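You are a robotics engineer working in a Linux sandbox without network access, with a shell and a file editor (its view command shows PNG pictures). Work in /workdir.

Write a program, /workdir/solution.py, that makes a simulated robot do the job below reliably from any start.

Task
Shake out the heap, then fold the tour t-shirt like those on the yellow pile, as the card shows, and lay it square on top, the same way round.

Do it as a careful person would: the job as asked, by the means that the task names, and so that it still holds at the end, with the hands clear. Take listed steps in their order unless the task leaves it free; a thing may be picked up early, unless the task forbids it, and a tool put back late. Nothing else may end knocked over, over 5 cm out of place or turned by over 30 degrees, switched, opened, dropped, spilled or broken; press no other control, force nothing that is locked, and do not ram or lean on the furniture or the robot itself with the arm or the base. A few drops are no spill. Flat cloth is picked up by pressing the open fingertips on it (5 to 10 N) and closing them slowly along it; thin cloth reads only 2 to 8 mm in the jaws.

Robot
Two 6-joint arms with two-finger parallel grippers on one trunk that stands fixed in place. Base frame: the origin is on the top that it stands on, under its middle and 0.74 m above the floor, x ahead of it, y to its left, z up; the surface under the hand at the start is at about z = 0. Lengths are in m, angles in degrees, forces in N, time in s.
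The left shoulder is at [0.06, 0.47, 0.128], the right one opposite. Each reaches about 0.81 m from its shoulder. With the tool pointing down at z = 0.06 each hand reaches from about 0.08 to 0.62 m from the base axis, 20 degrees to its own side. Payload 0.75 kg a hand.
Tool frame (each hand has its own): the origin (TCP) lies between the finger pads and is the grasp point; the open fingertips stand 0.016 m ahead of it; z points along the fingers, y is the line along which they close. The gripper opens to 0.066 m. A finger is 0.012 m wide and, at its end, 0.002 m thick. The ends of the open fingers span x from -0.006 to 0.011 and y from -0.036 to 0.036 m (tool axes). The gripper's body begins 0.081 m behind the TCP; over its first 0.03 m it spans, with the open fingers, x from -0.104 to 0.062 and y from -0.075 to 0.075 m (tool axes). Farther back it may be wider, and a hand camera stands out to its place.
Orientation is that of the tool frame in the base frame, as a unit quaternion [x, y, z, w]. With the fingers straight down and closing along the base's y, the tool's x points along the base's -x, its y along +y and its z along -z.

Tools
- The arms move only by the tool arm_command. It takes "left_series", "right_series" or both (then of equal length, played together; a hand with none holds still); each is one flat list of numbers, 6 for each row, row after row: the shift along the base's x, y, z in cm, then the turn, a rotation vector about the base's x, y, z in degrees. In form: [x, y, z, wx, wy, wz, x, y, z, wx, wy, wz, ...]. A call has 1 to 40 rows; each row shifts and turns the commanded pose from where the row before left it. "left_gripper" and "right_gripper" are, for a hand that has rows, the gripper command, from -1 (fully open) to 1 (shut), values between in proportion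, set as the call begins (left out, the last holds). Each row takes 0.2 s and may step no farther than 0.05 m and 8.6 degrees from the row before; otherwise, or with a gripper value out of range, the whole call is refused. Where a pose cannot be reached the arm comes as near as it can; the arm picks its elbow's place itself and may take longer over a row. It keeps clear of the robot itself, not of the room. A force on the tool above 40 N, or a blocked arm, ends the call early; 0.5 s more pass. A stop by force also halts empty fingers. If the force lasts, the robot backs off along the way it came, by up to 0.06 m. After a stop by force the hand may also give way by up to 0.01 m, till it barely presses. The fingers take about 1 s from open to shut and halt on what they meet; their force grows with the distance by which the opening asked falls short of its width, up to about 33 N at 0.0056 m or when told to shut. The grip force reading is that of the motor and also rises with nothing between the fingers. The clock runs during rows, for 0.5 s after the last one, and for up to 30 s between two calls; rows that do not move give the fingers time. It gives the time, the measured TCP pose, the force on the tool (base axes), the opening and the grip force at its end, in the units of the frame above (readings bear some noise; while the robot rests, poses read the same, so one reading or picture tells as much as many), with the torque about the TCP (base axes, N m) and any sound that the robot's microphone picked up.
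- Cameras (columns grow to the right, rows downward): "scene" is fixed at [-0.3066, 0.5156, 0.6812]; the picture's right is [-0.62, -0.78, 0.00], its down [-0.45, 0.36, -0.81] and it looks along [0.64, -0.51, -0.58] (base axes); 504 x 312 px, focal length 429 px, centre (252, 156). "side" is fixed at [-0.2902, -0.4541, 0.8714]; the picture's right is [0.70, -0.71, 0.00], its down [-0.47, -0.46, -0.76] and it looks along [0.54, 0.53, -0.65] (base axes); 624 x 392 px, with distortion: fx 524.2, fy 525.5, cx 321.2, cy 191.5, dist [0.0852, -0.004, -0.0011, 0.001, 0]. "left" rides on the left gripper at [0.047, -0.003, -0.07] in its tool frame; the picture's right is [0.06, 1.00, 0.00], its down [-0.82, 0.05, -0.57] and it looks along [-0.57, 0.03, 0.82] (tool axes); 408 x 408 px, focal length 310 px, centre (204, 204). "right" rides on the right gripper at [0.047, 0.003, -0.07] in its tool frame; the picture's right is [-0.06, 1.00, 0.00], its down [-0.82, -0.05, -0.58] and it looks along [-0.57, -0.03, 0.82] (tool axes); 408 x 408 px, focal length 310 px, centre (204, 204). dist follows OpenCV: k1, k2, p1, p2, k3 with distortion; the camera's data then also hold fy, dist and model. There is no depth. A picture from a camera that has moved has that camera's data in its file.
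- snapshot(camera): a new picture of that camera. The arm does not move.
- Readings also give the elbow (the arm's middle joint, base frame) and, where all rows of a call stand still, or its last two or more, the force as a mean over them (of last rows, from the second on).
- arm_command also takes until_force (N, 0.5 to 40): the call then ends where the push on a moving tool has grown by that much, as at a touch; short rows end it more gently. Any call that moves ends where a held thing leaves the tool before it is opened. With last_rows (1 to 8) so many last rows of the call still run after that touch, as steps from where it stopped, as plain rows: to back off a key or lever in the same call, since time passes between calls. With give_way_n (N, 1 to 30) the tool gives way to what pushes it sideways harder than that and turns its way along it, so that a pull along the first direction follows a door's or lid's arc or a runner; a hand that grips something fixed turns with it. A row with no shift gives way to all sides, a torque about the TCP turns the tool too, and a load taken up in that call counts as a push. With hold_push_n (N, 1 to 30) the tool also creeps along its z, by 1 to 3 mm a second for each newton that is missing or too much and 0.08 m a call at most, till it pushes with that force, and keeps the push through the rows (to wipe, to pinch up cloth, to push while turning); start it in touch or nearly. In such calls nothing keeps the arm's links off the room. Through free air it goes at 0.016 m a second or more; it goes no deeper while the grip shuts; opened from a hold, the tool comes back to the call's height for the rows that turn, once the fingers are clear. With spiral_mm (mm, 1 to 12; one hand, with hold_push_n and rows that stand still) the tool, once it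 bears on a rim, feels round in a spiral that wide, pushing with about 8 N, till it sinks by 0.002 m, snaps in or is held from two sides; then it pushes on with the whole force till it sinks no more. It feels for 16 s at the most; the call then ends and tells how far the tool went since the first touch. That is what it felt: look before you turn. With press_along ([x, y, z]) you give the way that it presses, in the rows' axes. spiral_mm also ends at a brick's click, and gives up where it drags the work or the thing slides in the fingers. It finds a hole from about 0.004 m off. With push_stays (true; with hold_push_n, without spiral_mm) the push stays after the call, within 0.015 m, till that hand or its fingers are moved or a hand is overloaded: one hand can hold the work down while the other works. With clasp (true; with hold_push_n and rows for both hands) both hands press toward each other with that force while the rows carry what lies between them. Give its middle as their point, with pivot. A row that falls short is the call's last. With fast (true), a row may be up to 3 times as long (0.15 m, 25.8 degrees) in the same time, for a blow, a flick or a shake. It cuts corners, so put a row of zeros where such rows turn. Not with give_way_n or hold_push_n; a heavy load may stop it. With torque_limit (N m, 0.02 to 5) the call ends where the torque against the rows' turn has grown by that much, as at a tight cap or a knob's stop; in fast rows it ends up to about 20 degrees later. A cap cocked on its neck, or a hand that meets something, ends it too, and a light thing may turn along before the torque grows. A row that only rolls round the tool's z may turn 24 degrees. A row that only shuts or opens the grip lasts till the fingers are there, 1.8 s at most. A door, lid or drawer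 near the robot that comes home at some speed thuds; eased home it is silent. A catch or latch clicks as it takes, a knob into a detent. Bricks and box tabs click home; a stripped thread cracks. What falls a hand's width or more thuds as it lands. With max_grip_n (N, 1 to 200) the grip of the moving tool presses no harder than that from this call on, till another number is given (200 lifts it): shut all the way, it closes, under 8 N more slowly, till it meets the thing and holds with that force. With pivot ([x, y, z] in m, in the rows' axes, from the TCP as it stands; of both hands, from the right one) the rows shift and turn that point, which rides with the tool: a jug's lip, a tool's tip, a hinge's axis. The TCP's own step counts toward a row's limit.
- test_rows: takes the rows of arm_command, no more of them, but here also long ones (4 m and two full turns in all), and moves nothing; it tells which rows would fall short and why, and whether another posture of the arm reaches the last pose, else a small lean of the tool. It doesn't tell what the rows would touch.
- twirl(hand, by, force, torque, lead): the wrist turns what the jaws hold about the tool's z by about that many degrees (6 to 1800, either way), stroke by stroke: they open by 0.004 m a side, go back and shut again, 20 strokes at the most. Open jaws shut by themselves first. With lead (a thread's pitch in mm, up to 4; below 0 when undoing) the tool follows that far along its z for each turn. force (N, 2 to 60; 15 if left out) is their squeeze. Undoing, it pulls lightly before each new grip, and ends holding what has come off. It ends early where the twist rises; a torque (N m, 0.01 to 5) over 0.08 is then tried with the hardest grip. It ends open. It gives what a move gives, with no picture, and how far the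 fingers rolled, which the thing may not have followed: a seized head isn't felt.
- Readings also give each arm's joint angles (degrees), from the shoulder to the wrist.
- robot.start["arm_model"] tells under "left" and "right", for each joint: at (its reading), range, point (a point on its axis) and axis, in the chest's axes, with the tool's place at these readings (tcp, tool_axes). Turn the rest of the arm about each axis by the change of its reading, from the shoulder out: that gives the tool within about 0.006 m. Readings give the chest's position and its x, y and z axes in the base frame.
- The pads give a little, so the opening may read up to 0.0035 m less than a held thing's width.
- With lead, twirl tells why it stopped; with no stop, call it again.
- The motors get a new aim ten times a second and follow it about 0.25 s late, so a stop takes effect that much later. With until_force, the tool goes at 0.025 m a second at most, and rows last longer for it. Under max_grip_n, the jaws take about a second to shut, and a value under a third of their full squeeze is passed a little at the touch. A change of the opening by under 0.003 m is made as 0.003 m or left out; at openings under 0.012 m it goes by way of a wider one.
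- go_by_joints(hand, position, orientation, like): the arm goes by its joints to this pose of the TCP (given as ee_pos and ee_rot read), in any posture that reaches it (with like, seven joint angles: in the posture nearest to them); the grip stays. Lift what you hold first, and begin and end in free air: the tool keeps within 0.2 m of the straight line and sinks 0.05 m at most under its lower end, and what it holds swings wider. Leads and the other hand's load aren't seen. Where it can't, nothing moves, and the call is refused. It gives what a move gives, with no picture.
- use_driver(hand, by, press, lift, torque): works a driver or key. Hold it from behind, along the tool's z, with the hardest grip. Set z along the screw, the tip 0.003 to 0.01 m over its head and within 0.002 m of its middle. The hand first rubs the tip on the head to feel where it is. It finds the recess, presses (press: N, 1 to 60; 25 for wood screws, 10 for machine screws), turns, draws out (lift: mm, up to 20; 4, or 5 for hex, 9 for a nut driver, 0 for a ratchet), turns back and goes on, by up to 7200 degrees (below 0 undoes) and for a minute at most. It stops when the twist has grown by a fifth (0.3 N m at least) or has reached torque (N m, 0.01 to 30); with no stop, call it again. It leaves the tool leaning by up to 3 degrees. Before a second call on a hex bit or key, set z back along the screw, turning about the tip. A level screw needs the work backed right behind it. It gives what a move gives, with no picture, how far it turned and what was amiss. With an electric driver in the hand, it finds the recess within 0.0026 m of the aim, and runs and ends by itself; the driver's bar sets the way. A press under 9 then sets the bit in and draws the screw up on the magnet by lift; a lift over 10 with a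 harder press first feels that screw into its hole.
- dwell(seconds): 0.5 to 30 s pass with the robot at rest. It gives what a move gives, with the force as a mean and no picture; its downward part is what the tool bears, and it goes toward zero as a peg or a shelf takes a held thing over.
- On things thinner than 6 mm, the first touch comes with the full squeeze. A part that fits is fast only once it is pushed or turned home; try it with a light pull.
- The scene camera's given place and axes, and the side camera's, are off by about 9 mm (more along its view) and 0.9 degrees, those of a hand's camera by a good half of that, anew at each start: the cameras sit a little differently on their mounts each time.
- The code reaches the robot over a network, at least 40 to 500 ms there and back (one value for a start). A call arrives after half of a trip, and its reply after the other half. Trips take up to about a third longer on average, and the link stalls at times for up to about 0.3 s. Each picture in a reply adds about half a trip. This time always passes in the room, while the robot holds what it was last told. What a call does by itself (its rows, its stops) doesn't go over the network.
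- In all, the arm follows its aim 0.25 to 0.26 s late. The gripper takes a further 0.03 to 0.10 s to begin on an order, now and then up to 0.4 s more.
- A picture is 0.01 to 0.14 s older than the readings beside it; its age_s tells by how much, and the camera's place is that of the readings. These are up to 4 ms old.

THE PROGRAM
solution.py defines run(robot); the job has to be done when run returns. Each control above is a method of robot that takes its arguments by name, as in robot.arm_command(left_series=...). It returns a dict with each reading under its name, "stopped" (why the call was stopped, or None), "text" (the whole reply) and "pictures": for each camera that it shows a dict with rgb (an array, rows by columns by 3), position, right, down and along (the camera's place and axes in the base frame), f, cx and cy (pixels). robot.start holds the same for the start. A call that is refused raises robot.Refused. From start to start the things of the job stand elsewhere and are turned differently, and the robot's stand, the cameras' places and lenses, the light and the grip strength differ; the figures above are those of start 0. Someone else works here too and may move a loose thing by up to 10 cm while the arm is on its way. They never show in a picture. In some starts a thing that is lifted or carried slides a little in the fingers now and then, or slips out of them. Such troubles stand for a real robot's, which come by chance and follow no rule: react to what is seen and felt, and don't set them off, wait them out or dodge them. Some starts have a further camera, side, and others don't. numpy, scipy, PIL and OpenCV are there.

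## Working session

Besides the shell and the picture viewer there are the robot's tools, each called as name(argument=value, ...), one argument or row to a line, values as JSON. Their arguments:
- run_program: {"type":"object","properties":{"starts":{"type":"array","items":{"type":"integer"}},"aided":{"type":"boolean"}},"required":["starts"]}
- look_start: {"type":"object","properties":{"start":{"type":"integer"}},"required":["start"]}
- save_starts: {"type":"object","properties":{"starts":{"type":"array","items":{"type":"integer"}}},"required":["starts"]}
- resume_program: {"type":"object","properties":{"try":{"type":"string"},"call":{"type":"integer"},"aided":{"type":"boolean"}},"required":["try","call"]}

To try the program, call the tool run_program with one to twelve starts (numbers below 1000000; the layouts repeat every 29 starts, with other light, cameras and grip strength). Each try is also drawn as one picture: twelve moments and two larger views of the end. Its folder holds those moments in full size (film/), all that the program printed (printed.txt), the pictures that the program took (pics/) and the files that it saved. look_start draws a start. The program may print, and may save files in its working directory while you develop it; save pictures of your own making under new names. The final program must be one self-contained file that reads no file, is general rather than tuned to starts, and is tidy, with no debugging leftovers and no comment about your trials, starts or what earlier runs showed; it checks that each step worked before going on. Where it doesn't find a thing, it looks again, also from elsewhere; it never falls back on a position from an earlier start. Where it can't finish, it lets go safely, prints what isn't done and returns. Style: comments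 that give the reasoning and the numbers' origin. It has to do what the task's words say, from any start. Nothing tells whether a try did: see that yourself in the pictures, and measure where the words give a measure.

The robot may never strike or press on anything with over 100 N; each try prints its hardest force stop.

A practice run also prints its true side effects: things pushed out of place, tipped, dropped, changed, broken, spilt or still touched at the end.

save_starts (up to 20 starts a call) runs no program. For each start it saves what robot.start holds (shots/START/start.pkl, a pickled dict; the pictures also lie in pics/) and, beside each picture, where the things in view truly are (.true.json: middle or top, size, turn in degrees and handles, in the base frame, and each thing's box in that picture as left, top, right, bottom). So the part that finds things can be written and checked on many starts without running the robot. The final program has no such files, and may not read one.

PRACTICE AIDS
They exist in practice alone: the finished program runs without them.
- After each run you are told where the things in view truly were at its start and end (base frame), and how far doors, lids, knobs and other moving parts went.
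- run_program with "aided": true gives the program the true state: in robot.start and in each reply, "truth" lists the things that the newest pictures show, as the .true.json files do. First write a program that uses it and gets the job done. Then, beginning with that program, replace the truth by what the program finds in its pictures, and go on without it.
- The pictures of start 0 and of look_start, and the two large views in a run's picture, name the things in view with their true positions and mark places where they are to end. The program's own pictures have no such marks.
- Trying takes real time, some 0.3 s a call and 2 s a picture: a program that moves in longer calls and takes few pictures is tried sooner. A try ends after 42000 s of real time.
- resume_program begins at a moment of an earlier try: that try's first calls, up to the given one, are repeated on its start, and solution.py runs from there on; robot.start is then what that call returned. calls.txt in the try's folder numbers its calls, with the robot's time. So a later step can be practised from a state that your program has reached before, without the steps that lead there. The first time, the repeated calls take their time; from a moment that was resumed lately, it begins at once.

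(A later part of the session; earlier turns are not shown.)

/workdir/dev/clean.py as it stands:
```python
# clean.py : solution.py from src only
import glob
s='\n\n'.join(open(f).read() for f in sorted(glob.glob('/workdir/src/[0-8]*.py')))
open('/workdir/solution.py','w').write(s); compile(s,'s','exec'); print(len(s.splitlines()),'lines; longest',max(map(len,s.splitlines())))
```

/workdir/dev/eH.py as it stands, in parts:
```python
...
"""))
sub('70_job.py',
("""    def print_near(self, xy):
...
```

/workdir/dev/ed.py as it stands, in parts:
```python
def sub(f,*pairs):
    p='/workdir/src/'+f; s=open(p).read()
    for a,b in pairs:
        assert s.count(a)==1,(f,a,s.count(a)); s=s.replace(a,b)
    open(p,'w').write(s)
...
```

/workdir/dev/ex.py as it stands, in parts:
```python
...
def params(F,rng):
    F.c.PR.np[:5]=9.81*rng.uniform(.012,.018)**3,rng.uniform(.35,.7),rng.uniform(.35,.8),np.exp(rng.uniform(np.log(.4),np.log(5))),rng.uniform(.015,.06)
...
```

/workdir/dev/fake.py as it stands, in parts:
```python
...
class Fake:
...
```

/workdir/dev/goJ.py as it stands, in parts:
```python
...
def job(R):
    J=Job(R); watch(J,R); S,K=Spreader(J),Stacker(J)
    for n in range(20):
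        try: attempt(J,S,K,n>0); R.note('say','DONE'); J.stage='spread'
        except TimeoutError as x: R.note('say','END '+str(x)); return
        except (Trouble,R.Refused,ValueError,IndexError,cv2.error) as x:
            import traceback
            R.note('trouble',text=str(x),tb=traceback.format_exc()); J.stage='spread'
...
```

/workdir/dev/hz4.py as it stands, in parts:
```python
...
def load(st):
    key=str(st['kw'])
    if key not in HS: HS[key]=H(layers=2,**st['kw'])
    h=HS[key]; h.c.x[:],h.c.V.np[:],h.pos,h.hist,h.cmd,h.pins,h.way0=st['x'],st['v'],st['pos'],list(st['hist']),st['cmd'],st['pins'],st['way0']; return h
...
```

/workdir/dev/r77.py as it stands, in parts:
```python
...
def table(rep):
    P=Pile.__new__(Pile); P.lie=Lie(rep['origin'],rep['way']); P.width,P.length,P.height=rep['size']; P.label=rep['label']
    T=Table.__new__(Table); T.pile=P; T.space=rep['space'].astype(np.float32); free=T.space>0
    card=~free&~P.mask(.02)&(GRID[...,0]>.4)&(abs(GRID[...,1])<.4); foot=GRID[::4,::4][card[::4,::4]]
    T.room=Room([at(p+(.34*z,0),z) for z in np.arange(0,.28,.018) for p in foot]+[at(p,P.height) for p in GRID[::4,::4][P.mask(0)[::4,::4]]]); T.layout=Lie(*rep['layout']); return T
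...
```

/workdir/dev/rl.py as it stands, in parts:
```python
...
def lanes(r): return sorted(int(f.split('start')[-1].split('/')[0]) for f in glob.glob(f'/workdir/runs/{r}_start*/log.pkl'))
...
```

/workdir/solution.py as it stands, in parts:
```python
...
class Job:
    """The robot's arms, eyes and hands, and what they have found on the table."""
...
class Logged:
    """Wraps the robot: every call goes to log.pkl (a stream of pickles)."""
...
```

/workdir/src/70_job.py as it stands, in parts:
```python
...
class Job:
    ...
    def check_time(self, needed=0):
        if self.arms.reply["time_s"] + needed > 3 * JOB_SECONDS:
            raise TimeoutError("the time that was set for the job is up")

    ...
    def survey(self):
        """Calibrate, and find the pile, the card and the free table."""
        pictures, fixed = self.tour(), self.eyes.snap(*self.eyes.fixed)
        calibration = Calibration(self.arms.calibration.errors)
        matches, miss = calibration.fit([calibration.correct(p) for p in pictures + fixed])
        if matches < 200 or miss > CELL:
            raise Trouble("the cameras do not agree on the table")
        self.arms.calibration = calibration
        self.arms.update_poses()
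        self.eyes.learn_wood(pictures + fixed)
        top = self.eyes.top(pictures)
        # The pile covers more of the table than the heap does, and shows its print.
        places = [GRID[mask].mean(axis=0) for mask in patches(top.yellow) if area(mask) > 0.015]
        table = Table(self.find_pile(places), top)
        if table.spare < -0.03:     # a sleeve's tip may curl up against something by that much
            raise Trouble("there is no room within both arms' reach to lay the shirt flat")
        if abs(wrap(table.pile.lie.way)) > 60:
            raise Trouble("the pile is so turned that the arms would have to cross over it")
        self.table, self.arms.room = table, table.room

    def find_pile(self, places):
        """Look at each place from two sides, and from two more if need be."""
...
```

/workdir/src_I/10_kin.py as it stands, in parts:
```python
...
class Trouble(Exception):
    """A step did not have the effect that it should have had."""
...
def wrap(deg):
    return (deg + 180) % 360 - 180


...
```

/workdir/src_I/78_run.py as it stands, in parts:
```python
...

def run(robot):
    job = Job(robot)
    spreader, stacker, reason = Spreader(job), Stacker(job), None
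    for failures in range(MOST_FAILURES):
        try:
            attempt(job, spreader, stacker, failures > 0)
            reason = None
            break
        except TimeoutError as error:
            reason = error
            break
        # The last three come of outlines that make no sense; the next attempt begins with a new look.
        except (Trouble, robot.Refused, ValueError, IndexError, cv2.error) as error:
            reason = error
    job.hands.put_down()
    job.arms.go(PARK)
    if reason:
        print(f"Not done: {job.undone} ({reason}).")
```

```bash
cd /workdir; cat src/76_stack.py src/50_table.py; sed -n '1,30p' src/10_kin.py
```

```text
# ---------------------------------------------------------------- stacking

BUNDLE_U = 0.058        # the bundle is held beside the collar, so far from its middle line
HEM_DEPTHS = (0.033, 0.042, 0.026)      # how much of the hem the pinch takes, try by try
BOTH_HALVES = 0.005     # the jaws read up to 4.5 mm on one half of the bundle, and 6 mm or more on both
SHRINK = 0.018          # carrying and laying shorten the bundle by so much
SIZE_SLACK = 0.022      # the task allows 2.5 cm, and an outline is seen to about 3 mm
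STACK_END = 0.026       # the fingertips let go so high over the pile, at the middle of the bundle's thickness
STACK_SWEEP = 0.04      # the flap in the jaws is some 4.5 cm long; a sweep of this length rolls half of it out
LEAN_DRIFT = 0.0005     # the bundle ends so far across the pile for each degree that the left fingers lean across it
PRINT_AHEAD = 0.007     # the bundle's fold is rounder than those of the pile, which leaves its print farther from it
TAUT = 0.004            # hands that lean together sag together, so they are sent this much farther apart
# Over the pile the fingers lean toward each other: 20 degrees or more, and the left ones up to 45 to reach so far.
# Cloth that was pinched less slanted than that is twisted toward the middle, which bunches the collar.
SLANT = {"left": -48, "right": 32}


class Laid:
    """What is seen of the shirt on the pile, in the pile's axes."""

    def __init__(self, job):
        pile = job.table.pile
        pictures, label = job.print_near(pile.lie.origin, 3)
        if label is None:
            raise Trouble("the print does not show on top")
        uv = pile.lie.local(job.eyes.top(pictures, (label[2] + pile.height) / 2).cloth_at(label).points)
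        self.out = np.r_[-uv.min(axis=0), uv.max(axis=0)] - np.tile((pile.width / 2, pile.length / 2), 2)
        self.offset = pile.lie.local(label[:2]) - (0, pile.lie.local(pile.label[:2])[1] + PRINT_AHEAD)
        self.thickness = label[2] - pile.height
        self.uv, self.z = relief(pictures, pile.lie, (pile.width / 2 - 0.01, pile.length / 2 - 0.01),
                                 pile.height + np.arange(0, 0.09, CELL))
        self.level = np.nanmedian(self.z[abs(self.uv[..., 1]) < 0.04])      # of the chest

    def flap(self, height):
        """The points of the largest part near the collar that stands higher than the chest by so much, or None."""
        found = patches(shrink((self.z > self.level + height) & (self.uv[..., 1] > 0.02), 1))
        return self.uv[found[0]] if found and area(found[0]) > 0.0004 else None

    def square(self):
        return max(abs(self.offset).max(), self.out.max()) < SIZE_SLACK and self.thickness < 0.05


class Stacker:
    """Lays the folded shirt on the pile, and checks how it lies there."""

    def __init__(self, job):
        self.job, self.arms, self.hands = job, job.arms, job.hands
        self.lifted = False     # whether the shirt has been on its way to the pile
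        self.aim = np.zeros(2)      # makes up for how far off an earlier laying ended

    def lift(self, lie, size, grip):
        """Pinch both halves at the collar end, size from the fold; returns the move that lifts them."""
        hands, pile, hanging = self.hands, self.job.table.pile, size - grip
        opening = np.clip(grip - 0.012, 0.04, FULL_OPENING)
        spots = {h: Step(lie.place((side * BUNDLE_U, hanging)), lie.way, opening, SLANT[h])
                 for h, side in zip(HANDS, (1, -1))}
        hands.pinch(bound_for(spots, {h: pile.lie.place((side * BUNDLE_U, 0.07)) for h, side in zip(HANDS, (-1, 1))}))
        if min(map(self.arms.width, HANDS)) < BOTH_HALVES:
            raise Missed("a hand has only one half of the bundle")
        self.lifted = True
        move = self.arms.move()
        # Going back toward the fold while rising peels the bundle off without dragging it.
        for share, z in ((1.0, 0.05), (0.7, 0.7 * hanging), (0.35, hanging + 0.09)):
            move.to(hands.pair(lie.place((0, share * hanging)), lie.way - 90, 2 * BUNDLE_U, z), CALM)
        return move

    def over_pile(self, uv, z, lean=FOLD_LEAN, sags=(0.0, 0.0)):
        """Poses with the fingers pointing back from the pile's collar, and the jaws flat on the cloth."""
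        pile = self.job.table.pile
        ahead = pile.lie.axes[:, 1]
        return self.hands.pair(pile.lie.place(self.aim + uv), pile.lie.way + 90, 2 * BUNDLE_U + TAUT,
                               pile.height + z + np.mean(sags), sags[0] - sags[1], -lean * ahead, least_apart=20,
                               closing=at(ahead, -np.tan(np.radians(lean))))

    def lay(self, move, hanging):
        """Set the hanging bundle down fold first and go on toward the pile's collar, which brings the print up."""
        # The fold's rounding ends 8 mm beyond the length that hung. Setting it
        # down a little too far back leaves the last bit to be drawn straight.
        lie, fold = self.job.table.pile.lie, 0.008 - self.job.table.pile.length / 2
        first, last = fold - 0.013, fold + hanging
        across = axes_of("left", self.over_pile((0, last), STACK_END)["left"])[:2, 2] @ lie.axes[:, 0]
        u = -LEAN_DRIFT * max(np.degrees(np.arcsin(across)) - 20, 0)
        move.to(self.over_pile((u, 0.08), hanging + 0.06, 0), CALM).to(self.over_pile((u, first), hanging + 0.04), CALM).run()
        self.hands.check(*HANDS)
        # From hands that are not level the bundle would hang askew.
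        sags = [self.arms.sag(h) for h in HANDS]
        move = self.arms.move().to(self.over_pile((u, first), hanging + 0.04, sags=sags), rows=1).wait(2 * ROW)
        move.to(self.over_pile((u, first), hanging - 0.015, sags=sags), rows=2)
        for made in np.linspace(0, 1, 9)[1:]:
            z = STACK_END + (hanging - 0.015 - STACK_END) * (1 - made)**0.9
            move.to(self.over_pile((u, first + made * (last - first)), z, sags=sags), rows=1)
        move.run()
        self.hands.check(*HANDS)
        self.hands.let_go(sweep=at(STACK_SWEEP * lie.axes[:, 1], 0))

    def carry(self, way, depth):
        """Take the bundle from the table to the pile."""
        bundle, pile = Oblong(self.job.look(BUNDLE_EDGE), way), self.job.table.pile
        size = np.mean([bundle.ends_at(side * BUNDLE_U)[1] for side in (1, -1)])
        if (max(abs(size - SHRINK - pile.length), abs(bundle.widths.max() - pile.width)) > SIZE_SLACK
                or bundle.widths.min() < pile.width - 2 * SIZE_SLACK):
            raise Trouble("the folded shirt is not of the pile's size")
        self.job.check_pile()
        # The hem's place follows from the bundle's length; the fold's rounding takes up 1 cm.
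        grip = np.clip(2 * size - SHIRT_LENGTH + 0.01, 0.015, 0.06) + depth
        self.lay(self.lift(bundle.lie, size, grip), size - grip)

    def brush(self, flap, level):
        """Roll a flap toward the collar with trailing fingertips, which clear the chest and so do not drag it."""
        lie, opening = self.job.table.pile.lie, 0.036
        axes = turn(at(lie.axes[:, 0], 0) * -20) @ rz(lie.way) @ DOWN
        u, first = np.clip(flap[:, 0].mean(), -0.07, 0.07), flap[:, 1].min() - 0.02

        def pose(v, height):
            return {"right": touching("right", at(lie.place((u, v)), level + height), axes, opening)}

        self.arms.go(pose(first, 0.05), {"right": opening})
        sag = self.arms.sag("right")
        # Beyond the hem that lies under it, the shirt falls off by 1.5 cm.
        move = self.arms.move().to(pose(first, 0.005 + sag), rows=2).wait(ROW).to(pose(0.14, sag - 0.008), CALM / 2)
        move.by(UP * 0.08, ["right"]).run()

    def stack(self, way):
        retried(lambda depth: self.carry(way, depth), HEM_DEPTHS)
        self.job.undone = "the shirt does not lie neatly on the pile"
        laid = Laid(self.job)
        # What the jaws held was doubled back, and does not always spring open.
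        for _ in range(3):
            if laid.flap(0.01) is not None:
                self.brush(laid.flap(0.01), laid.level)
                laid = Laid(self.job)
        if not laid.square():
            self.aim -= 0.7 * np.clip(laid.offset, -0.03, 0.03)
            raise Trouble("the shirt is not square on the pile")
        if laid.flap(0.015) is not None:
            raise Trouble("the collar stands up")
# ---------------------------------------------------------- shirt and table

# The flat shirt in metres, as measured from above: u across from the middle, v up from the hem.
HEM, SLEEVE, SEAM = np.array([0.168, 0.0]), np.array([0.271, 0.365]), np.array([0.165, 0.437])
SHIRT_LENGTH = 0.472
COLLAR = [(0.063, SHIRT_LENGTH), (0.025, 0.459)]
SHIRT = Shape([HEM, (0.168, 0.285), (0.218, 0.272), SLEEVE, SEAM, *COLLAR])
PRINT = np.array([0.0, 0.318])


class Pile:
    """The folded shirts: how the top one lies (v toward its collar), its size and its height."""

    def __init__(self, eyes, pictures):
        self.label = self.find_label(eyes, pictures)
        if self.label is None:
            raise Trouble("the pile's print is not seen")
        self.height = self.label[2]
        patch = eyes.top(pictures, self.height).cloth_at(self.label)
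        centre, sides, angle = cv2.minAreaRect(patch.outline.astype(np.float32))
        # The print sits toward the fold, away from the collar.
        quarter = max(range(4), key=lambda k: toward(angle + 90 * k) @ (centre - self.label[:2]))
        self.length, self.width = sides[quarter % 2], sides[1 - quarter % 2]
        # The corners are rounded, so the sides lie some 3 mm inside the rectangle round them.
        u, v = self.width / 2 - 0.004, self.length / 2 - 0.003
        self.lie = Shape([(u, -v), (u, v)]).refined(Lie(centre, angle + 90 * quarter), patch)

    @staticmethod
    def find_label(eyes, pictures):
        """The point, 1.5 to 12 cm above the table, at which most sight lines to a print meet, or None."""
        lines = [(p.pos, unit(p.rays(pixel))) for p in pictures for pixel in eyes.prints(p, 0.04)]
        origins, rays = np.reshape(lines, (-1, 2, 3)).transpose(1, 0, 2)
        across = np.eye(3) - rays[:, :, None] * rays[:, None]

        def meeting(used):
            return np.linalg.solve(across[used].sum(axis=0), np.einsum("kij,kj->i", across[used], origins[used]))

        points = [meeting([i, j]) for i in range(len(rays)) for j in range(i) if rays[i] @ rays[j] < 0.98]
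        groups = [length(np.einsum("kij,kj->ki", across, p - origins)) < 0.005 for p in points if 0.015 < p[2] < 0.12]
        return meeting(max(groups, key=sum)) if max(map(sum, groups), default=0) > 1 else None

    def mask(self, margin):
        return polygon(self.lie.place(np.array([[1, 1], [1, -1], [-1, -1], [-1, 1]])
                                      * (self.width / 2 + margin, self.length / 2 + margin)))


class Table:
    """Where the table is free, and the place on it at which the shirt can lie flat."""

    def __init__(self, pile, top):
        self.pile, self.top = pile, top
        free = top.seen.copy()
        for mask in patches(top.yellow):
            free |= mask
        free = shrink(grow(free, 6), 4) & ~pile.mask(0.006)
        self.space = distance_to(~free) - distance_to(free)
        # What hides the wood beyond the work area is the card, which leans back by 20 degrees.
        card = ~free & ~pile.mask(0.02) & (GRID[..., 0] > 0.4) & (abs(GRID[..., 1]) < 0.4)
        foot = GRID[::4, ::4][card[::4, ::4]]
        self.room = Room([at(p + (0.34 * z, 0), z) for z in np.arange(0, 0.28, 0.018) for p in foot]
                         + [at(p, pile.height) for p in GRID[::4, ::4][pile.mask(0)[::4, ::4]]])
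        self.spare, self.layout = self.find_layout()

    def find_layout(self):
        """The room to spare round the flat shirt, and its place.

        The hem goes toward the right arm, which has to reach its corners, the sleeves to the left arm.
        """
        cloth = np.vstack([SHIRT.points[::2], np.mgrid[-0.1:0.11:0.05, 0.05:0.41:0.05].reshape(2, -1).T])
        origins = np.mgrid[0.16:0.36:0.005, -0.12:0.1:0.005].reshape(2, -1).T
        found = []
        for way in range(74, 107, 4):
            points = origins[:, None] + Lie((0, 0), way).place(cloth)
            spare = sample(self.space, points).min(axis=1)
            # Within 14 cm of its own shoulder the left hand could not take the near sleeve.
            sleeves = origins + Lie((0, 0), way).place(SLEEVE * (-1, 1))
            spare = np.minimum(spare, length(sleeves - SHOULDER["left"][:2]) - 0.14)
            worth = np.minimum(spare, 0.025) + 0.2 * np.minimum(spare, 0.05) - 0.1 * origins[:, 1] - abs(way - 92) / 3000
            found.append((worth.max(), spare[worth.argmax()], Lie(origins[worth.argmax()], way)))
        return max(found, key=lambda f: f[0])[1:]
import itertools

import cv2
import numpy as np
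from scipy.spatial import cKDTree
from scipy.spatial.transform import Rotation

HANDS = ("left", "right")
OTHER = {"left": "right", "right": "left"}
UP = np.array([0.0, 0.0, 1.0])


class Trouble(Exception):
    """A step did not have the effect that it should have had."""


class Missed(Trouble):
    """A pinch did not take what it was meant to; the shirt still lies as it lay."""


def retried(step, choices=range(3)):
    """Run a step with one choice after the other, as long as its pinch misses."""
    for choice in choices[:-1]:
        try:
            return step(choice)
        except Missed:
            continue
    return step(choices[-1])
```

```bash
cd /workdir/dev; python3 - <<'E'
from ed import *
sub('78_run.py',('''def run(robot):
    job = Job(robot)
''','''def run(robot):
    cv2.setNumThreads(1)    # the room's clock runs on with the processor's time, which idle threads would add to
    job = Job(robot)
'''))
E
python3 clean.py; rm -rf ../src_J; cp -r ../src ../src_J; python3 -m pyflakes ../solution.py 2>&1 | head; grep -n -i "start \|trial\|earlier\|run [0-9]\|debug\|open(\|print(" ../solution.py | head -20
cat > tClean.py <<'E'
from ex import *
import importlib.util as u
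def one(n):
    s=u.spec_from_file_location('s','/workdir/solution.py'); m=u.module_from_spec(s); s.loader.exec_module(m)
    F=Fake(n%29,n//29); params(F,np.random.default_rng(n)); m.BOTH_HALVES=0; m.WIDTH_SLACK=.06; m.SIZE_SLACK=.06; m.JOB_SECONDS=70
    R=Logged(F,'/tmp/c%d.pkl'%n); print(n,'returned',m.run(R),'at %.0f s'%R.t,F.warn,flush=True)
with mp.Pool(2,maxtasksperchild=1) as p: p.map(one,[5,22],1)
E
time timeout 400 python3 tClean.py
```

```text
2039 lines; longest 128
python3.13: No module named pyflakes
1905:        self.aim = np.zeros(2)      # makes up for how far off an earlier laying ended
2039:        print(f"Not done: {job.undone} ({reason}).")
Not done: the shirt is neither spread, folded nor on the pile (the pile is so turned that the arms would have to cross over it).
22 returned None at 146 s {}
5 returned None at 240 s {'overstretch': (0.004, 105.9)}
real	1m11.800s
user	1m43.836s
sys	0m0.827s
```

```bash
cd /workdir/dev; python3 - <<'E'
from ed import *
sub('10_kin.py',('''def retried(''','''class Hopeless(Exception):
    """Another attempt would not help."""


def retried('''))
sub('70_job.py',('raise TimeoutError(','raise Hopeless('),
('''        if table.spare < -0.03:     # a sleeve's tip may curl up against something by that much
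            raise Trouble("there is no room within both arms' reach to lay the shirt flat")
        if abs(wrap(table.pile.lie.way)) > 60:
            raise Trouble("the pile is so turned that the arms would have to cross over it")
''','''        if abs(wrap(table.pile.lie.way)) > 60:
            raise Hopeless("the pile is so turned that the arms would have to cross over it")
        if table.spare < -0.03:     # a sleeve's tip may curl up against something by that much
            raise Trouble("there is no room within both arms' reach to lay the shirt flat")
'''))
sub('78_run.py',('except TimeoutError as','except Hopeless as'))
E
sed -i 's/except TimeoutError as x/except (TimeoutError,Hopeless) as x/' goJ.py; python3 clean.py; rm -rf ../src_J; cp -r ../src ../src_J; sed -i 's/\[5,22\]/[22]/' tClean.py; python3 tClean.py; cat > r88.py <<'E'
from rl import *
for r in('021','022','023','024','025','026'):
    o=[]
    for n in lanes(r):
        f=open(f'/workdir/runs/{r}_start{n}/log.pkl','rb')
        while True:
            try: e=pickle.load(f)
            except Exception: break
            if e[0]=='note' and e[3][0]=='pile': o.append('%d:%.0f'%(n%29,wrap(e[4]['way']))); break
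    print(r,*o)
E
python3 r88.py
```

```text
2043 lines; longest 128
Not done: the shirt is neither spread, folded nor on the pile (the pile is so turned that the arms would have to cross over it).
22 returned None at 19 s {}
021 0:13 5:13 7:-9 10:-18 12:26 13:-12 14:24 16:2 17:11 20:-2 25:22 28:-2
022 0:14 1:-30 2:-8 3:-9 4:7 6:5 9:12 15:14 19:3 24:14 26:7 27:16
023 22:-129
024 0:14 1:-31 6:5 7:-9 10:-18 12:26 13:-12 14:24 16:2 23:5 25:22 28:-2
025 1:-30 5:12 7:-9 8:8 10:-18 11:11 13:-11 14:24 17:10 18:12 20:-2 21:8
026 7:-9 10:-18 13:-11 15:14 16:2 17:11 19:3 20:-2 24:14 25:22 26:7 27:16
```

run_program(
  starts=[167],
)

```text
start 167: the program ran to its end; ended at 19 s after 29 calls; force stops 0; side effects: none; picture: runs/027_start167/film.png
truly, at the start (base frame, m): tour t-shirt middle [0.362, -0.046, 0.035], its own corners (two of the hem, then the upper outer ends) [[0.422, -0.071, 0.001], [0.353, -0.069, 0.001], [0.295, 0.036, 0.002], [0.373, -0.001, 0.001]], the middle of its top edge [0.366, -0.021, 0.078], 17% lying open; folded tour t-shirt middle [0.116, 0.2, 0.031], turned 144.0 degrees; folded tour t-shirt middle [0.115, 0.208, 0.01], turned 141.0 degrees
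truly, at the end (base frame, m): tour t-shirt middle [0.362, -0.046, 0.035], its own corners (two of the hem, then the upper outer ends) [[0.422, -0.071, 0.001], [0.353, -0.069, 0.001], [0.295, 0.036, 0.002], [0.373, -0.001, 0.001]], the middle of its top edge [0.366, -0.021, 0.078], 17% lying open; folded tour t-shirt middle [0.116, 0.2, 0.031], turned 144.0 degrees; folded tour t-shirt middle [0.115, 0.208, 0.01], turned 141.0 degrees
Not done: the shirt is neither spread, folded nor on the pile (the pile is so turned that the arms would have to cross over it).
```

```bash
cd /workdir; ls; ls runs | tail -5; wc -l solution.py; md5sum solution.py; python3 -c "import ast;ast.parse(open('solution.py').read())"
```

```text
dev
old
pics
runs
shots
solution.py
src
src_B
src_C
src_D
src_E
src_E0
src_F
src_G
src_H
src_I
src_J
src_scoop
st
start0
view
026_start169
026_start170
026_start171
026_start172
027_start167
2043 solution.py
103ed96f22f9c0125f79661c9f9c7828  solution.py
```

run_program(
  starts=[174,175,176,177,178,179,180,181,182,183,184,185],
)

```text
start 174: the program ran to its end; ended at 228 s after 128 calls; force stops 0; side effects: none; picture: runs/028_start174/film.png
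truly, at the start (base frame, m): tour t-shirt middle [0.127, 0.139, 0.035], its own corners (two of the hem, then the upper outer ends) [[0.102, 0.199, 0.001], [0.149, 0.148, 0.001], [0.115, 0.033, 0.002], [0.087, 0.115, 0.001]], the middle of its top edge [0.106, 0.124, 0.078], 17% lying open; orange patch plug middle [0.278, -0.539, 0.007], turned 11.0 degrees; orange patch plug middle [0.242, -0.539, 0.007], turned 172.0 degrees; red patch plug middle [0.203, -0.539, 0.007], turned 8.0 degrees; orange patch lead middle [0.26, -0.65, 0.003]; red patch plug middle [0.167, -0.539, 0.007], turned 155.0 degrees; red patch lead middle [0.185, -0.65, 0.003]; folding card middle [0.556, -0.136, 0.133], turned -95.0 degrees; folded tour t-shirt middle [0.061, -0.228, 0.031], turned -74.0 degrees
truly, at the end (base frame, m): tour t-shirt middle [0.059, -0.231, 0.056], its own corners (two of the hem, then the upper outer ends) [[0.142, -0.213, 0.056], [0.145, -0.275, 0.052], [0.076, -0.191, 0.056], [0.107, -0.188, 0.061]], the middle of its top edge [0.172, -0.216, 0.048], 25% lying open; folded tour t-shirt middle [0.064, -0.23, 0.031], turned -75.0 degrees; orange patch plug middle [0.278, -0.539, 0.007], turned 11.0 degrees; orange patch plug middle [0.242, -0.539, 0.007], turned 172.0 degrees; red patch plug middle [0.203, -0.539, 0.007], turned 8.0 degrees; folded tour t-shirt middle [0.057, -0.235, 0.01], turned -77.0 degrees; red patch plug middle [0.167, -0.539, 0.007], turned 155.0 degrees; folding card middle [0.564, -0.135, 0.133], turned -96.0 degrees; orange patch lead middle [0.26, -0.65, 0.003]

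start 175: the program ran to its end; ended at 326 s after 160 calls; force stops 0; side effects: none; picture: runs/028_start175/film.png
truly, at the start (base frame, m): tour t-shirt middle [0.186, 0.163, 0.036], its own corners (two of the hem, then the upper outer ends) [[0.259, 0.159, 0.003], [0.174, 0.142, 0.02], [0.17, 0.264, 0.001], [0.24, 0.086, 0.001]], the middle of its top edge [0.093, 0.211, 0.003], 17% lying open; orange patch plug middle [0.328, -0.489, 0.007], turned 11.0 degrees; orange patch plug middle [0.292, -0.489, 0.007], turned 172.0 degrees; red patch plug middle [0.253, -0.489, 0.007], turned 8.0 degrees; orange patch lead middle [0.31, -0.6, 0.003]; red patch plug middle [0.217, -0.489, 0.007], turned 155.0 degrees; red patch lead middle [0.235, -0.6, 0.003]; folded tour t-shirt middle [0.168, -0.239, 0.031], turned -118.0 degrees; folded tour t-shirt middle [0.16, -0.242, 0.01], turned -121.0 degrees
truly, at the end (base frame, m): tour t-shirt middle [0.173, -0.232, 0.058], its own corners (two of the hem, then the upper outer ends) [[0.269, -0.224, 0.048], [0.251, -0.29, 0.054], [0.234, -0.214, 0.055], [0.197, -0.294, 0.054]], the middle of its top edge [0.267, -0.296, 0.048], 24% lying open; folded tour t-shirt middle [0.168, -0.239, 0.031], turned -118.0 degrees; folded tour t-shirt middle [0.16, -0.242, 0.01], turned -121.0 degrees; orange patch plug middle [0.292, -0.489, 0.007], turned 172.0 degrees; red patch plug middle [0.253, -0.489, 0.007], turned 8.0 degrees; orange patch plug middle [0.328, -0.489, 0.007], turned 11.0 degrees; red patch plug middle [0.217, -0.489, 0.007], turned 155.0 degrees; orange patch lead middle [0.31, -0.6, 0.003]; red patch lead middle [0.235, -0.6, 0.003]

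start 176: the program ran to its end; ended at 193 s after 115 calls; force stops 0; side effects: none; picture: runs/028_start176/film.png
truly, at the start (base frame, m): tour t-shirt middle [0.186, 0.163, 0.036], its own corners (two of the hem, then the upper outer ends) [[0.259, 0.159, 0.003], [0.174, 0.142, 0.02], [0.17, 0.264, 0.001], [0.24, 0.086, 0.001]], the middle of its top edge [0.093, 0.211, 0.003], 17% lying open; orange patch plug middle [0.328, -0.489, 0.007], turned 11.0 degrees; orange patch plug middle [0.292, -0.489, 0.007], turned 172.0 degrees; red patch plug middle [0.253, -0.489, 0.007], turned 8.0 degrees; orange patch lead middle [0.31, -0.6, 0.003]; red patch plug middle [0.217, -0.489, 0.007], turned 155.0 degrees; red patch lead middle [0.235, -0.6, 0.003]; folded tour t-shirt middle [0.12, -0.251, 0.031], turned -95.0 degrees; folded tour t-shirt middle [0.114, -0.257, 0.01], turned -98.0 degrees; folding card middle [0.629, -0.109, 0.133], turned -87.0 degrees
truly, at the end (base frame, m): tour t-shirt middle [0.113, -0.24, 0.055], its own corners (two of the hem, then the upper outer ends) [[0.205, -0.224, 0.062], [0.215, -0.269, 0.052], [0.121, -0.208, 0.059], [0.142, -0.282, 0.052]], the middle of its top edge [0.216, -0.26, 0.06], 25% lying open; folded tour t-shirt middle [0.12, -0.251, 0.031], turned -95.0 degrees; orange patch plug middle [0.292, -0.489, 0.007], turned 172.0 degrees; red patch plug middle [0.253, -0.489, 0.007], turned 8.0 degrees; folded tour t-shirt middle [0.114, -0.257, 0.01], turned -98.0 degrees; orange patch plug middle [0.328, -0.489, 0.007], turned 11.0 degrees; red patch plug middle [0.217, -0.489, 0.007], turned 155.0 degrees; orange patch lead middle [0.31, -0.6, 0.003]; red patch lead middle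 [0.235, -0.6, 0.003]

start 177: the program ran to its end; ended at 273 s after 145 calls; force stops 0; side effects: none; picture: runs/028_start177/film.png
truly, at the start (base frame, m): tour t-shirt middle [0.194, 0.177, 0.036], its own corners (two of the hem, then the upper outer ends) [[0.121, 0.181, 0.003], [0.206, 0.198, 0.02], [0.21, 0.076, 0.001], [0.14, 0.254, 0.001]], the middle of its top edge [0.287, 0.129, 0.003], 17% lying open; orange patch plug middle [0.328, -0.489, 0.007], turned 11.0 degrees; orange patch plug middle [0.292, -0.489, 0.007], turned 172.0 degrees; red patch plug middle [0.253, -0.489, 0.007], turned 8.0 degrees; orange patch lead middle [0.31, -0.6, 0.003]; red patch plug middle [0.217, -0.489, 0.007], turned 155.0 degrees; red patch lead middle [0.235, -0.6, 0.003]; folded tour t-shirt middle [0.153, -0.239, 0.031], turned -97.0 degrees; folded tour t-shirt middle [0.147, -0.244, 0.01], turned -99.0 degrees
truly, at the end (base frame, m): tour t-shirt middle [0.149, -0.229, 0.055], its own corners (two of the hem, then the upper outer ends) [[0.244, -0.236, 0.047], [0.222, -0.269, 0.055], [0.181, -0.193, 0.055], [0.187, -0.279, 0.051]], the middle of its top edge [0.263, -0.25, 0.046], 26% lying open; folded tour t-shirt middle [0.153, -0.239, 0.031], turned -97.0 degrees; folded tour t-shirt middle [0.147, -0.244, 0.01], turned -99.0 degrees; orange patch plug middle [0.292, -0.489, 0.007], turned 172.0 degrees; red patch plug middle [0.253, -0.489, 0.007], turned 8.0 degrees; orange patch plug middle [0.328, -0.489, 0.007], turned 11.0 degrees; red patch plug middle [0.217, -0.489, 0.007], turned 155.0 degrees; orange patch lead middle [0.31, -0.6, 0.003]; red patch lead middle [0.235, -0.6, 0.003]

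start 178: the program ran to its end; ended at 460 s after 224 calls; force stops 0; side effects: none; picture: runs/028_start178/film.png
truly, at the start (base frame, m): tour t-shirt middle [0.203, 0.151, 0.035], its own corners (two of the hem, then the upper outer ends) [[0.228, 0.091, 0.001], [0.181, 0.142, 0.001], [0.215, 0.257, 0.002], [0.243, 0.175, 0.001]], the middle of its top edge [0.224, 0.166, 0.078], 17% lying open; orange patch plug middle [0.328, -0.489, 0.007], turned 11.0 degrees; orange patch plug middle [0.292, -0.489, 0.007], turned 172.0 degrees; red patch plug middle [0.253, -0.489, 0.007], turned 8.0 degrees; orange patch lead middle [0.31, -0.6, 0.003]; red patch plug middle [0.217, -0.489, 0.007], turned 155.0 degrees; red patch lead middle [0.235, -0.6, 0.003]; folded tour t-shirt middle [0.156, -0.243, 0.031], turned -81.0 degrees; folded tour t-shirt middle [0.152, -0.25, 0.01], turned -84.0 degrees
truly, at the end (base frame, m): tour t-shirt middle [0.149, -0.249, 0.058], its own corners (two of the hem, then the upper outer ends) [[0.208, -0.22, 0.055], [0.196, -0.251, 0.053], [0.216, -0.296, 0.055], [0.138, -0.254, 0.052]], the middle of its top edge [0.254, -0.24, 0.062], 24% lying open; folded tour t-shirt middle [0.153, -0.248, 0.031], turned -81.0 degrees; folded tour t-shirt middle [0.152, -0.251, 0.01], turned -84.0 degrees; orange patch plug middle [0.292, -0.489, 0.007], turned 172.0 degrees; red patch plug middle [0.253, -0.489, 0.007], turned 8.0 degrees; orange patch plug middle [0.328, -0.489, 0.007], turned 11.0 degrees; red patch plug middle [0.217, -0.489, 0.007], turned 155.0 degrees; orange patch lead middle [0.31, -0.6, 0.003]; red patch lead middle [0.235, -0.6, 0.003]

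start 179: the program ran to its end; ended at 211 s after 118 calls; force stops 0; side effects: none; picture: runs/028_start179/film.png
truly, at the start (base frame, m): tour t-shirt middle [0.194, 0.127, 0.036], its own corners (two of the hem, then the upper outer ends) [[0.121, 0.131, 0.003], [0.206, 0.148, 0.02], [0.21, 0.026, 0.001], [0.14, 0.204, 0.001]], the middle of its top edge [0.287, 0.079, 0.003], 17% lying open; orange patch plug middle [0.328, -0.539, 0.007], turned 11.0 degrees; orange patch plug middle [0.292, -0.539, 0.007], turned 172.0 degrees; red patch plug middle [0.253, -0.539, 0.007], turned 8.0 degrees; red patch plug middle [0.217, -0.539, 0.007], turned 155.0 degrees; orange patch lead middle [0.31, -0.65, 0.003]; red patch lead middle [0.235, -0.65, 0.003]; folded tour t-shirt middle [0.115, -0.21, 0.031], turned -75.0 degrees; folded tour t-shirt middle [0.111, -0.217, 0.01], turned -78.0 degrees
truly, at the end (base frame, m): tour t-shirt middle [0.101, -0.215, 0.055], its own corners (two of the hem, then the upper outer ends) [[0.206, -0.184, 0.049], [0.215, -0.213, 0.055], [0.089, -0.198, 0.05], [0.124, -0.243, 0.05]], the middle of its top edge [0.209, -0.197, 0.053], 27% lying open; folded tour t-shirt middle [0.118, -0.212, 0.031], turned -77.0 degrees; folded tour t-shirt middle [0.111, -0.217, 0.01], turned -78.0 degrees; orange patch plug middle [0.292, -0.539, 0.007], turned 172.0 degrees; red patch plug middle [0.253, -0.539, 0.007], turned 8.0 degrees; orange patch plug middle [0.328, -0.539, 0.007], turned 11.0 degrees; red patch plug middle [0.217, -0.539, 0.007], turned 155.0 degrees; orange patch lead middle [0.31, -0.65, 0.003]; red patch lead middle [0.235, -0.65, 0.003]

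start 180: the program ran to its end; ended at 285 s after 136 calls; force stops 0; side effects: none; picture: runs/028_start180/film.png
truly, at the start (base frame, m): tour t-shirt middle [0.194, 0.177, 0.036], its own corners (two of the hem, then the upper outer ends) [[0.121, 0.181, 0.003], [0.206, 0.198, 0.02], [0.21, 0.076, 0.001], [0.14, 0.254, 0.001]], the middle of its top edge [0.287, 0.129, 0.003], 17% lying open; orange patch plug middle [0.328, -0.489, 0.007], turned 11.0 degrees; orange patch plug middle [0.292, -0.489, 0.007], turned 172.0 degrees; red patch plug middle [0.253, -0.489, 0.007], turned 8.0 degrees; orange patch lead middle [0.31, -0.6, 0.003]; red patch plug middle [0.217, -0.489, 0.007], turned 155.0 degrees; red patch lead middle [0.235, -0.6, 0.003]; folded tour t-shirt middle [0.164, -0.195, 0.031], turned -83.0 degrees; folded tour t-shirt middle [0.159, -0.202, 0.01], turned -85.0 degrees
truly, at the end (base frame, m): tour t-shirt middle [0.145, -0.186, 0.057], its own corners (two of the hem, then the upper outer ends) [[0.231, -0.182, 0.049], [0.246, -0.237, 0.049], [0.157, -0.174, 0.056], [0.158, -0.222, 0.05]], the middle of its top edge [0.257, -0.196, 0.047], 25% lying open; folded tour t-shirt middle [0.164, -0.195, 0.031], turned -82.0 degrees; folded tour t-shirt middle [0.159, -0.202, 0.01], turned -85.0 degrees; orange patch plug middle [0.292, -0.489, 0.007], turned 172.0 degrees; red patch plug middle [0.253, -0.489, 0.007], turned 8.0 degrees; orange patch plug middle [0.328, -0.489, 0.007], turned 11.0 degrees; red patch plug middle [0.217, -0.489, 0.007], turned 155.0 degrees; orange patch lead middle [0.31, -0.6, 0.003]; red patch lead middle [0.235, -0.6, 0.003]

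start 181: the program ran to its end; ended at 214 s after 125 calls; force stops 0; side effects: none; picture: runs/028_start181/film.png
truly, at the start (base frame, m): tour t-shirt middle [0.186, 0.163, 0.036], its own corners (two of the hem, then the upper outer ends) [[0.259, 0.159, 0.003], [0.174, 0.142, 0.02], [0.17, 0.264, 0.001], [0.24, 0.086, 0.001]], the middle of its top edge [0.093, 0.211, 0.003], 17% lying open; orange patch plug middle [0.328, -0.489, 0.007], turned 11.0 degrees; orange patch plug middle [0.292, -0.489, 0.007], turned 172.0 degrees; red patch plug middle [0.253, -0.489, 0.007], turned 8.0 degrees; orange patch lead middle [0.31, -0.6, 0.003]; red patch plug middle [0.217, -0.489, 0.007], turned 155.0 degrees; red patch lead middle [0.235, -0.6, 0.003]; folded tour t-shirt middle [0.119, -0.227, 0.031], turned -97.0 degrees; folded tour t-shirt middle [0.113, -0.232, 0.01], turned -100.0 degrees; folding card middle [0.599, -0.092, 0.133], turned -100.0 degrees
truly, at the end (base frame, m): tour t-shirt middle [0.109, -0.222, 0.055], its own corners (two of the hem, then the upper outer ends) [[0.202, -0.217, 0.065], [0.192, -0.269, 0.057], [0.15, -0.191, 0.055], [0.119, -0.252, 0.051]], the middle of its top edge [0.206, -0.241, 0.048], 26% lying open; folded tour t-shirt middle [0.119, -0.227, 0.031], turned -97.0 degrees; orange patch plug middle [0.292, -0.489, 0.007], turned 172.0 degrees; red patch plug middle [0.253, -0.489, 0.007], turned 8.0 degrees; orange patch plug middle [0.328, -0.489, 0.007], turned 11.0 degrees; red patch plug middle [0.217, -0.489, 0.007], turned 155.0 degrees; folded tour t-shirt middle [0.113, -0.232, 0.01], turned -100.0 degrees; orange patch lead middle [0.31, -0.6, 0.003]; red patch lead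 middle [0.235, -0.6, 0.003]; folding card middle [0.599, -0.092, 0.133], turned -100.0 degrees

start 182: the program ran to its end; ended at 651 s after 352 calls; force stops 0; side effects: none; picture: runs/028_start182/film.png
truly, at the start (base frame, m): tour t-shirt middle [0.177, 0.189, 0.035], its own corners (two of the hem, then the upper outer ends) [[0.152, 0.249, 0.001], [0.199, 0.198, 0.001], [0.165, 0.083, 0.002], [0.137, 0.165, 0.001]], the middle of its top edge [0.156, 0.174, 0.078], 17% lying open; orange patch plug middle [0.328, -0.489, 0.007], turned 11.0 degrees; orange patch plug middle [0.292, -0.489, 0.007], turned 172.0 degrees; red patch plug middle [0.253, -0.489, 0.007], turned 8.0 degrees; orange patch lead middle [0.31, -0.6, 0.003]; red patch plug middle [0.217, -0.489, 0.007], turned 155.0 degrees; red patch lead middle [0.235, -0.6, 0.003]; folded tour t-shirt middle [0.16, -0.22, 0.031], turned -79.0 degrees; folded tour t-shirt middle [0.155, -0.226, 0.01], turned -82.0 degrees
truly, at the end (base frame, m): tour t-shirt middle [0.151, -0.221, 0.056], its own corners (two of the hem, then the upper outer ends) [[0.225, -0.2, 0.058], [0.218, -0.218, 0.053], [0.171, -0.183, 0.055], [0.21, -0.255, 0.054]], the middle of its top edge [0.265, -0.208, 0.044], 26% lying open; folded tour t-shirt middle [0.16, -0.221, 0.031], turned -80.0 degrees; folded tour t-shirt middle [0.155, -0.227, 0.01], turned -82.0 degrees; orange patch plug middle [0.292, -0.489, 0.007], turned 172.0 degrees; red patch plug middle [0.253, -0.489, 0.007], turned 8.0 degrees; orange patch plug middle [0.328, -0.489, 0.007], turned 11.0 degrees; red patch plug middle [0.217, -0.489, 0.007], turned 155.0 degrees; orange patch lead middle [0.31, -0.6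, 0.003]; red patch lead middle [0.235, -0.6, 0.003]

start 183: the program ran to its end; ended at 322 s after 160 calls; force stops 0; side effects: none; picture: runs/028_start183/film.png
truly, at the start (base frame, m): tour t-shirt middle [0.153, 0.101, 0.035], its own corners (two of the hem, then the upper outer ends) [[0.178, 0.041, 0.001], [0.131, 0.092, 0.001], [0.165, 0.207, 0.002], [0.193, 0.125, 0.001]], the middle of its top edge [0.174, 0.116, 0.078], 17% lying open; orange patch plug middle [0.278, -0.539, 0.007], turned 11.0 degrees; orange patch plug middle [0.242, -0.539, 0.007], turned 172.0 degrees; red patch plug middle [0.203, -0.539, 0.007], turned 8.0 degrees; orange patch lead middle [0.26, -0.65, 0.003]; red patch lead middle [0.185, -0.65, 0.003]; folded tour t-shirt middle [0.138, -0.21, 0.031], turned -76.0 degrees; folded tour t-shirt middle [0.134, -0.217, 0.01], turned -78.0 degrees
truly, at the end (base frame, m): tour t-shirt middle [0.122, -0.213, 0.061], its own corners (two of the hem, then the upper outer ends) [[0.198, -0.17, 0.043], [0.229, -0.235, 0.047], [0.137, -0.184, 0.067], [0.173, -0.253, 0.061]], the middle of its top edge [0.228, -0.203, 0.043], 24% lying open; folded tour t-shirt middle [0.14, -0.211, 0.031], turned -77.0 degrees; folded tour t-shirt middle [0.134, -0.217, 0.01], turned -78.0 degrees; orange patch plug middle [0.278, -0.539, 0.007], turned 11.0 degrees; orange patch plug middle [0.242, -0.539, 0.007], turned 172.0 degrees; red patch plug middle [0.203, -0.539, 0.007], turned 8.0 degrees; red patch plug middle [0.167, -0.539, 0.007], turned 155.0 degrees; orange patch lead middle [0.26, -0.65, 0.003]

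start 184: the program ran to its end; ended at 806 s after 377 calls; force stops 0; side effects: none; picture: runs/028_start184/film.png
truly, at the start (base frame, m): tour t-shirt middle [0.186, 0.113, 0.036], its own corners (two of the hem, then the upper outer ends) [[0.259, 0.109, 0.003], [0.174, 0.092, 0.02], [0.17, 0.214, 0.001], [0.24, 0.036, 0.001]], the middle of its top edge [0.093, 0.161, 0.003], 17% lying open; orange patch plug middle [0.328, -0.539, 0.007], turned 11.0 degrees; orange patch plug middle [0.292, -0.539, 0.007], turned 172.0 degrees; red patch plug middle [0.253, -0.539, 0.007], turned 8.0 degrees; red patch plug middle [0.217, -0.539, 0.007], turned 155.0 degrees; orange patch lead middle [0.31, -0.65, 0.003]; red patch lead middle [0.235, -0.65, 0.003]; folded tour t-shirt middle [0.182, -0.192, 0.031], turned -106.0 degrees; folded tour t-shirt middle [0.175, -0.196, 0.01], turned -109.0 degrees
truly, at the end (base frame, m): tour t-shirt middle [0.33, 0.199, 0.005], its own corners (two of the hem, then the upper outer ends) [[0.495, -0.051, 0.014], [0.173, -0.038, 0.002], [0.087, 0.296, 0.001], [0.582, 0.322, 0.014]], the middle of its top edge [0.324, 0.406, 0.004], 92% lying open; folded tour t-shirt middle [0.182, -0.197, 0.031], turned -106.0 degrees; folded tour t-shirt middle [0.175, -0.197, 0.01], turned -109.0 degrees; orange patch plug middle [0.292, -0.539, 0.007], turned 172.0 degrees; red patch plug middle [0.253, -0.539, 0.007], turned 8.0 degrees; orange patch plug middle [0.328, -0.539, 0.007], turned 11.0 degrees; red patch plug middle [0.217, -0.539, 0.007], turned 155.0 degrees
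Not done: the shirt is neither folded nor on the pile (the time that was set for the job is up).

start 185: the program ran to its end; ended at 431 s after 234 calls; force stops 0; side effects: none; picture: runs/028_start185/film.png
truly, at the start (base frame, m): tour t-shirt middle [0.177, 0.139, 0.035], its own corners (two of the hem, then the upper outer ends) [[0.152, 0.199, 0.001], [0.199, 0.148, 0.001], [0.165, 0.033, 0.002], [0.137, 0.115, 0.001]], the middle of its top edge [0.156, 0.124, 0.078], 17% lying open; orange patch plug middle [0.328, -0.539, 0.007], turned 11.0 degrees; orange patch plug middle [0.292, -0.539, 0.007], turned 172.0 degrees; red patch plug middle [0.253, -0.539, 0.007], turned 8.0 degrees; red patch plug middle [0.217, -0.539, 0.007], turned 155.0 degrees; orange patch lead middle [0.31, -0.65, 0.003]; red patch lead middle [0.235, -0.65, 0.003]; folded tour t-shirt middle [0.177, -0.208, 0.031], turned -76.0 degrees; folded tour t-shirt middle [0.173, -0.215, 0.01], turned -79.0 degrees; folding card middle [0.61, -0.1, 0.133], turned -98.0 degrees
truly, at the end (base frame, m): tour t-shirt middle [0.16, -0.206, 0.055], its own corners (two of the hem, then the upper outer ends) [[0.229, -0.181, 0.062], [0.253, -0.211, 0.06], [0.177, -0.166, 0.06], [0.199, -0.244, 0.051]], the middle of its top edge [0.27, -0.184, 0.043], 26% lying open; folded tour t-shirt middle [0.177, -0.211, 0.031], turned -77.0 degrees; folded tour t-shirt middle [0.173, -0.217, 0.01], turned -79.0 degrees; orange patch plug middle [0.292, -0.539, 0.007], turned 172.0 degrees; red patch plug middle [0.253, -0.539, 0.007], turned 8.0 degrees; orange patch plug middle [0.328, -0.539, 0.007], turned 11.0 degrees; red patch plug middle [0.217, -0.539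, 0.007], turned 155.0 degrees; orange patch lead middle [0.31, -0.65, 0.003]; red patch lead middle [0.235, -0.65, 0.003]; folding card middle [0.61, -0.1, 0.133], turned -98.0 degrees
```

```bash
cd /workdir; for s in 174 175 176 177 178 179 180 181 182 183 184 185; do echo "== $s"; cat runs/028_start$s/printed.txt; ls runs/028_start$s; ls runs/028_start$s/pics | wc -l; done; ls runs/028_start174/film
```

```text
== 174
calls.txt
film
film.png
pics
printed.txt
solution.py
92
== 175
calls.txt
film
film.png
pics
printed.txt
solution.py
104
== 176
calls.txt
film
film.png
pics
printed.txt
solution.py
90
== 177
calls.txt
film
film.png
pics
printed.txt
solution.py
104
== 178
calls.txt
film
film.png
pics
printed.txt
solution.py
142
== 179
calls.txt
film
film.png
pics
printed.txt
solution.py
88
== 180
calls.txt
film
film.png
pics
printed.txt
solution.py
96
== 181
calls.txt
film
film.png
pics
printed.txt
solution.py
94
== 182
calls.txt
film
film.png
pics
printed.txt
solution.py
202
== 183
calls.txt
film
film.png
pics
printed.txt
solution.py
112
== 184
Not done: the shirt is neither folded nor on the pile (the time that was set for the job is up).
calls.txt
film
film.png
pics
printed.txt
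solution.py
188
== 185
calls.txt
film
film.png
pics
printed.txt
solution.py
140
00_0s.png
01_12s.png
02_26s.png
03_53s.png
04_72s.png
05_88s.png
06_107s.png
07_124s.png
08_148s.png
09_178s.png
10_193s.png
11_228s.png
```

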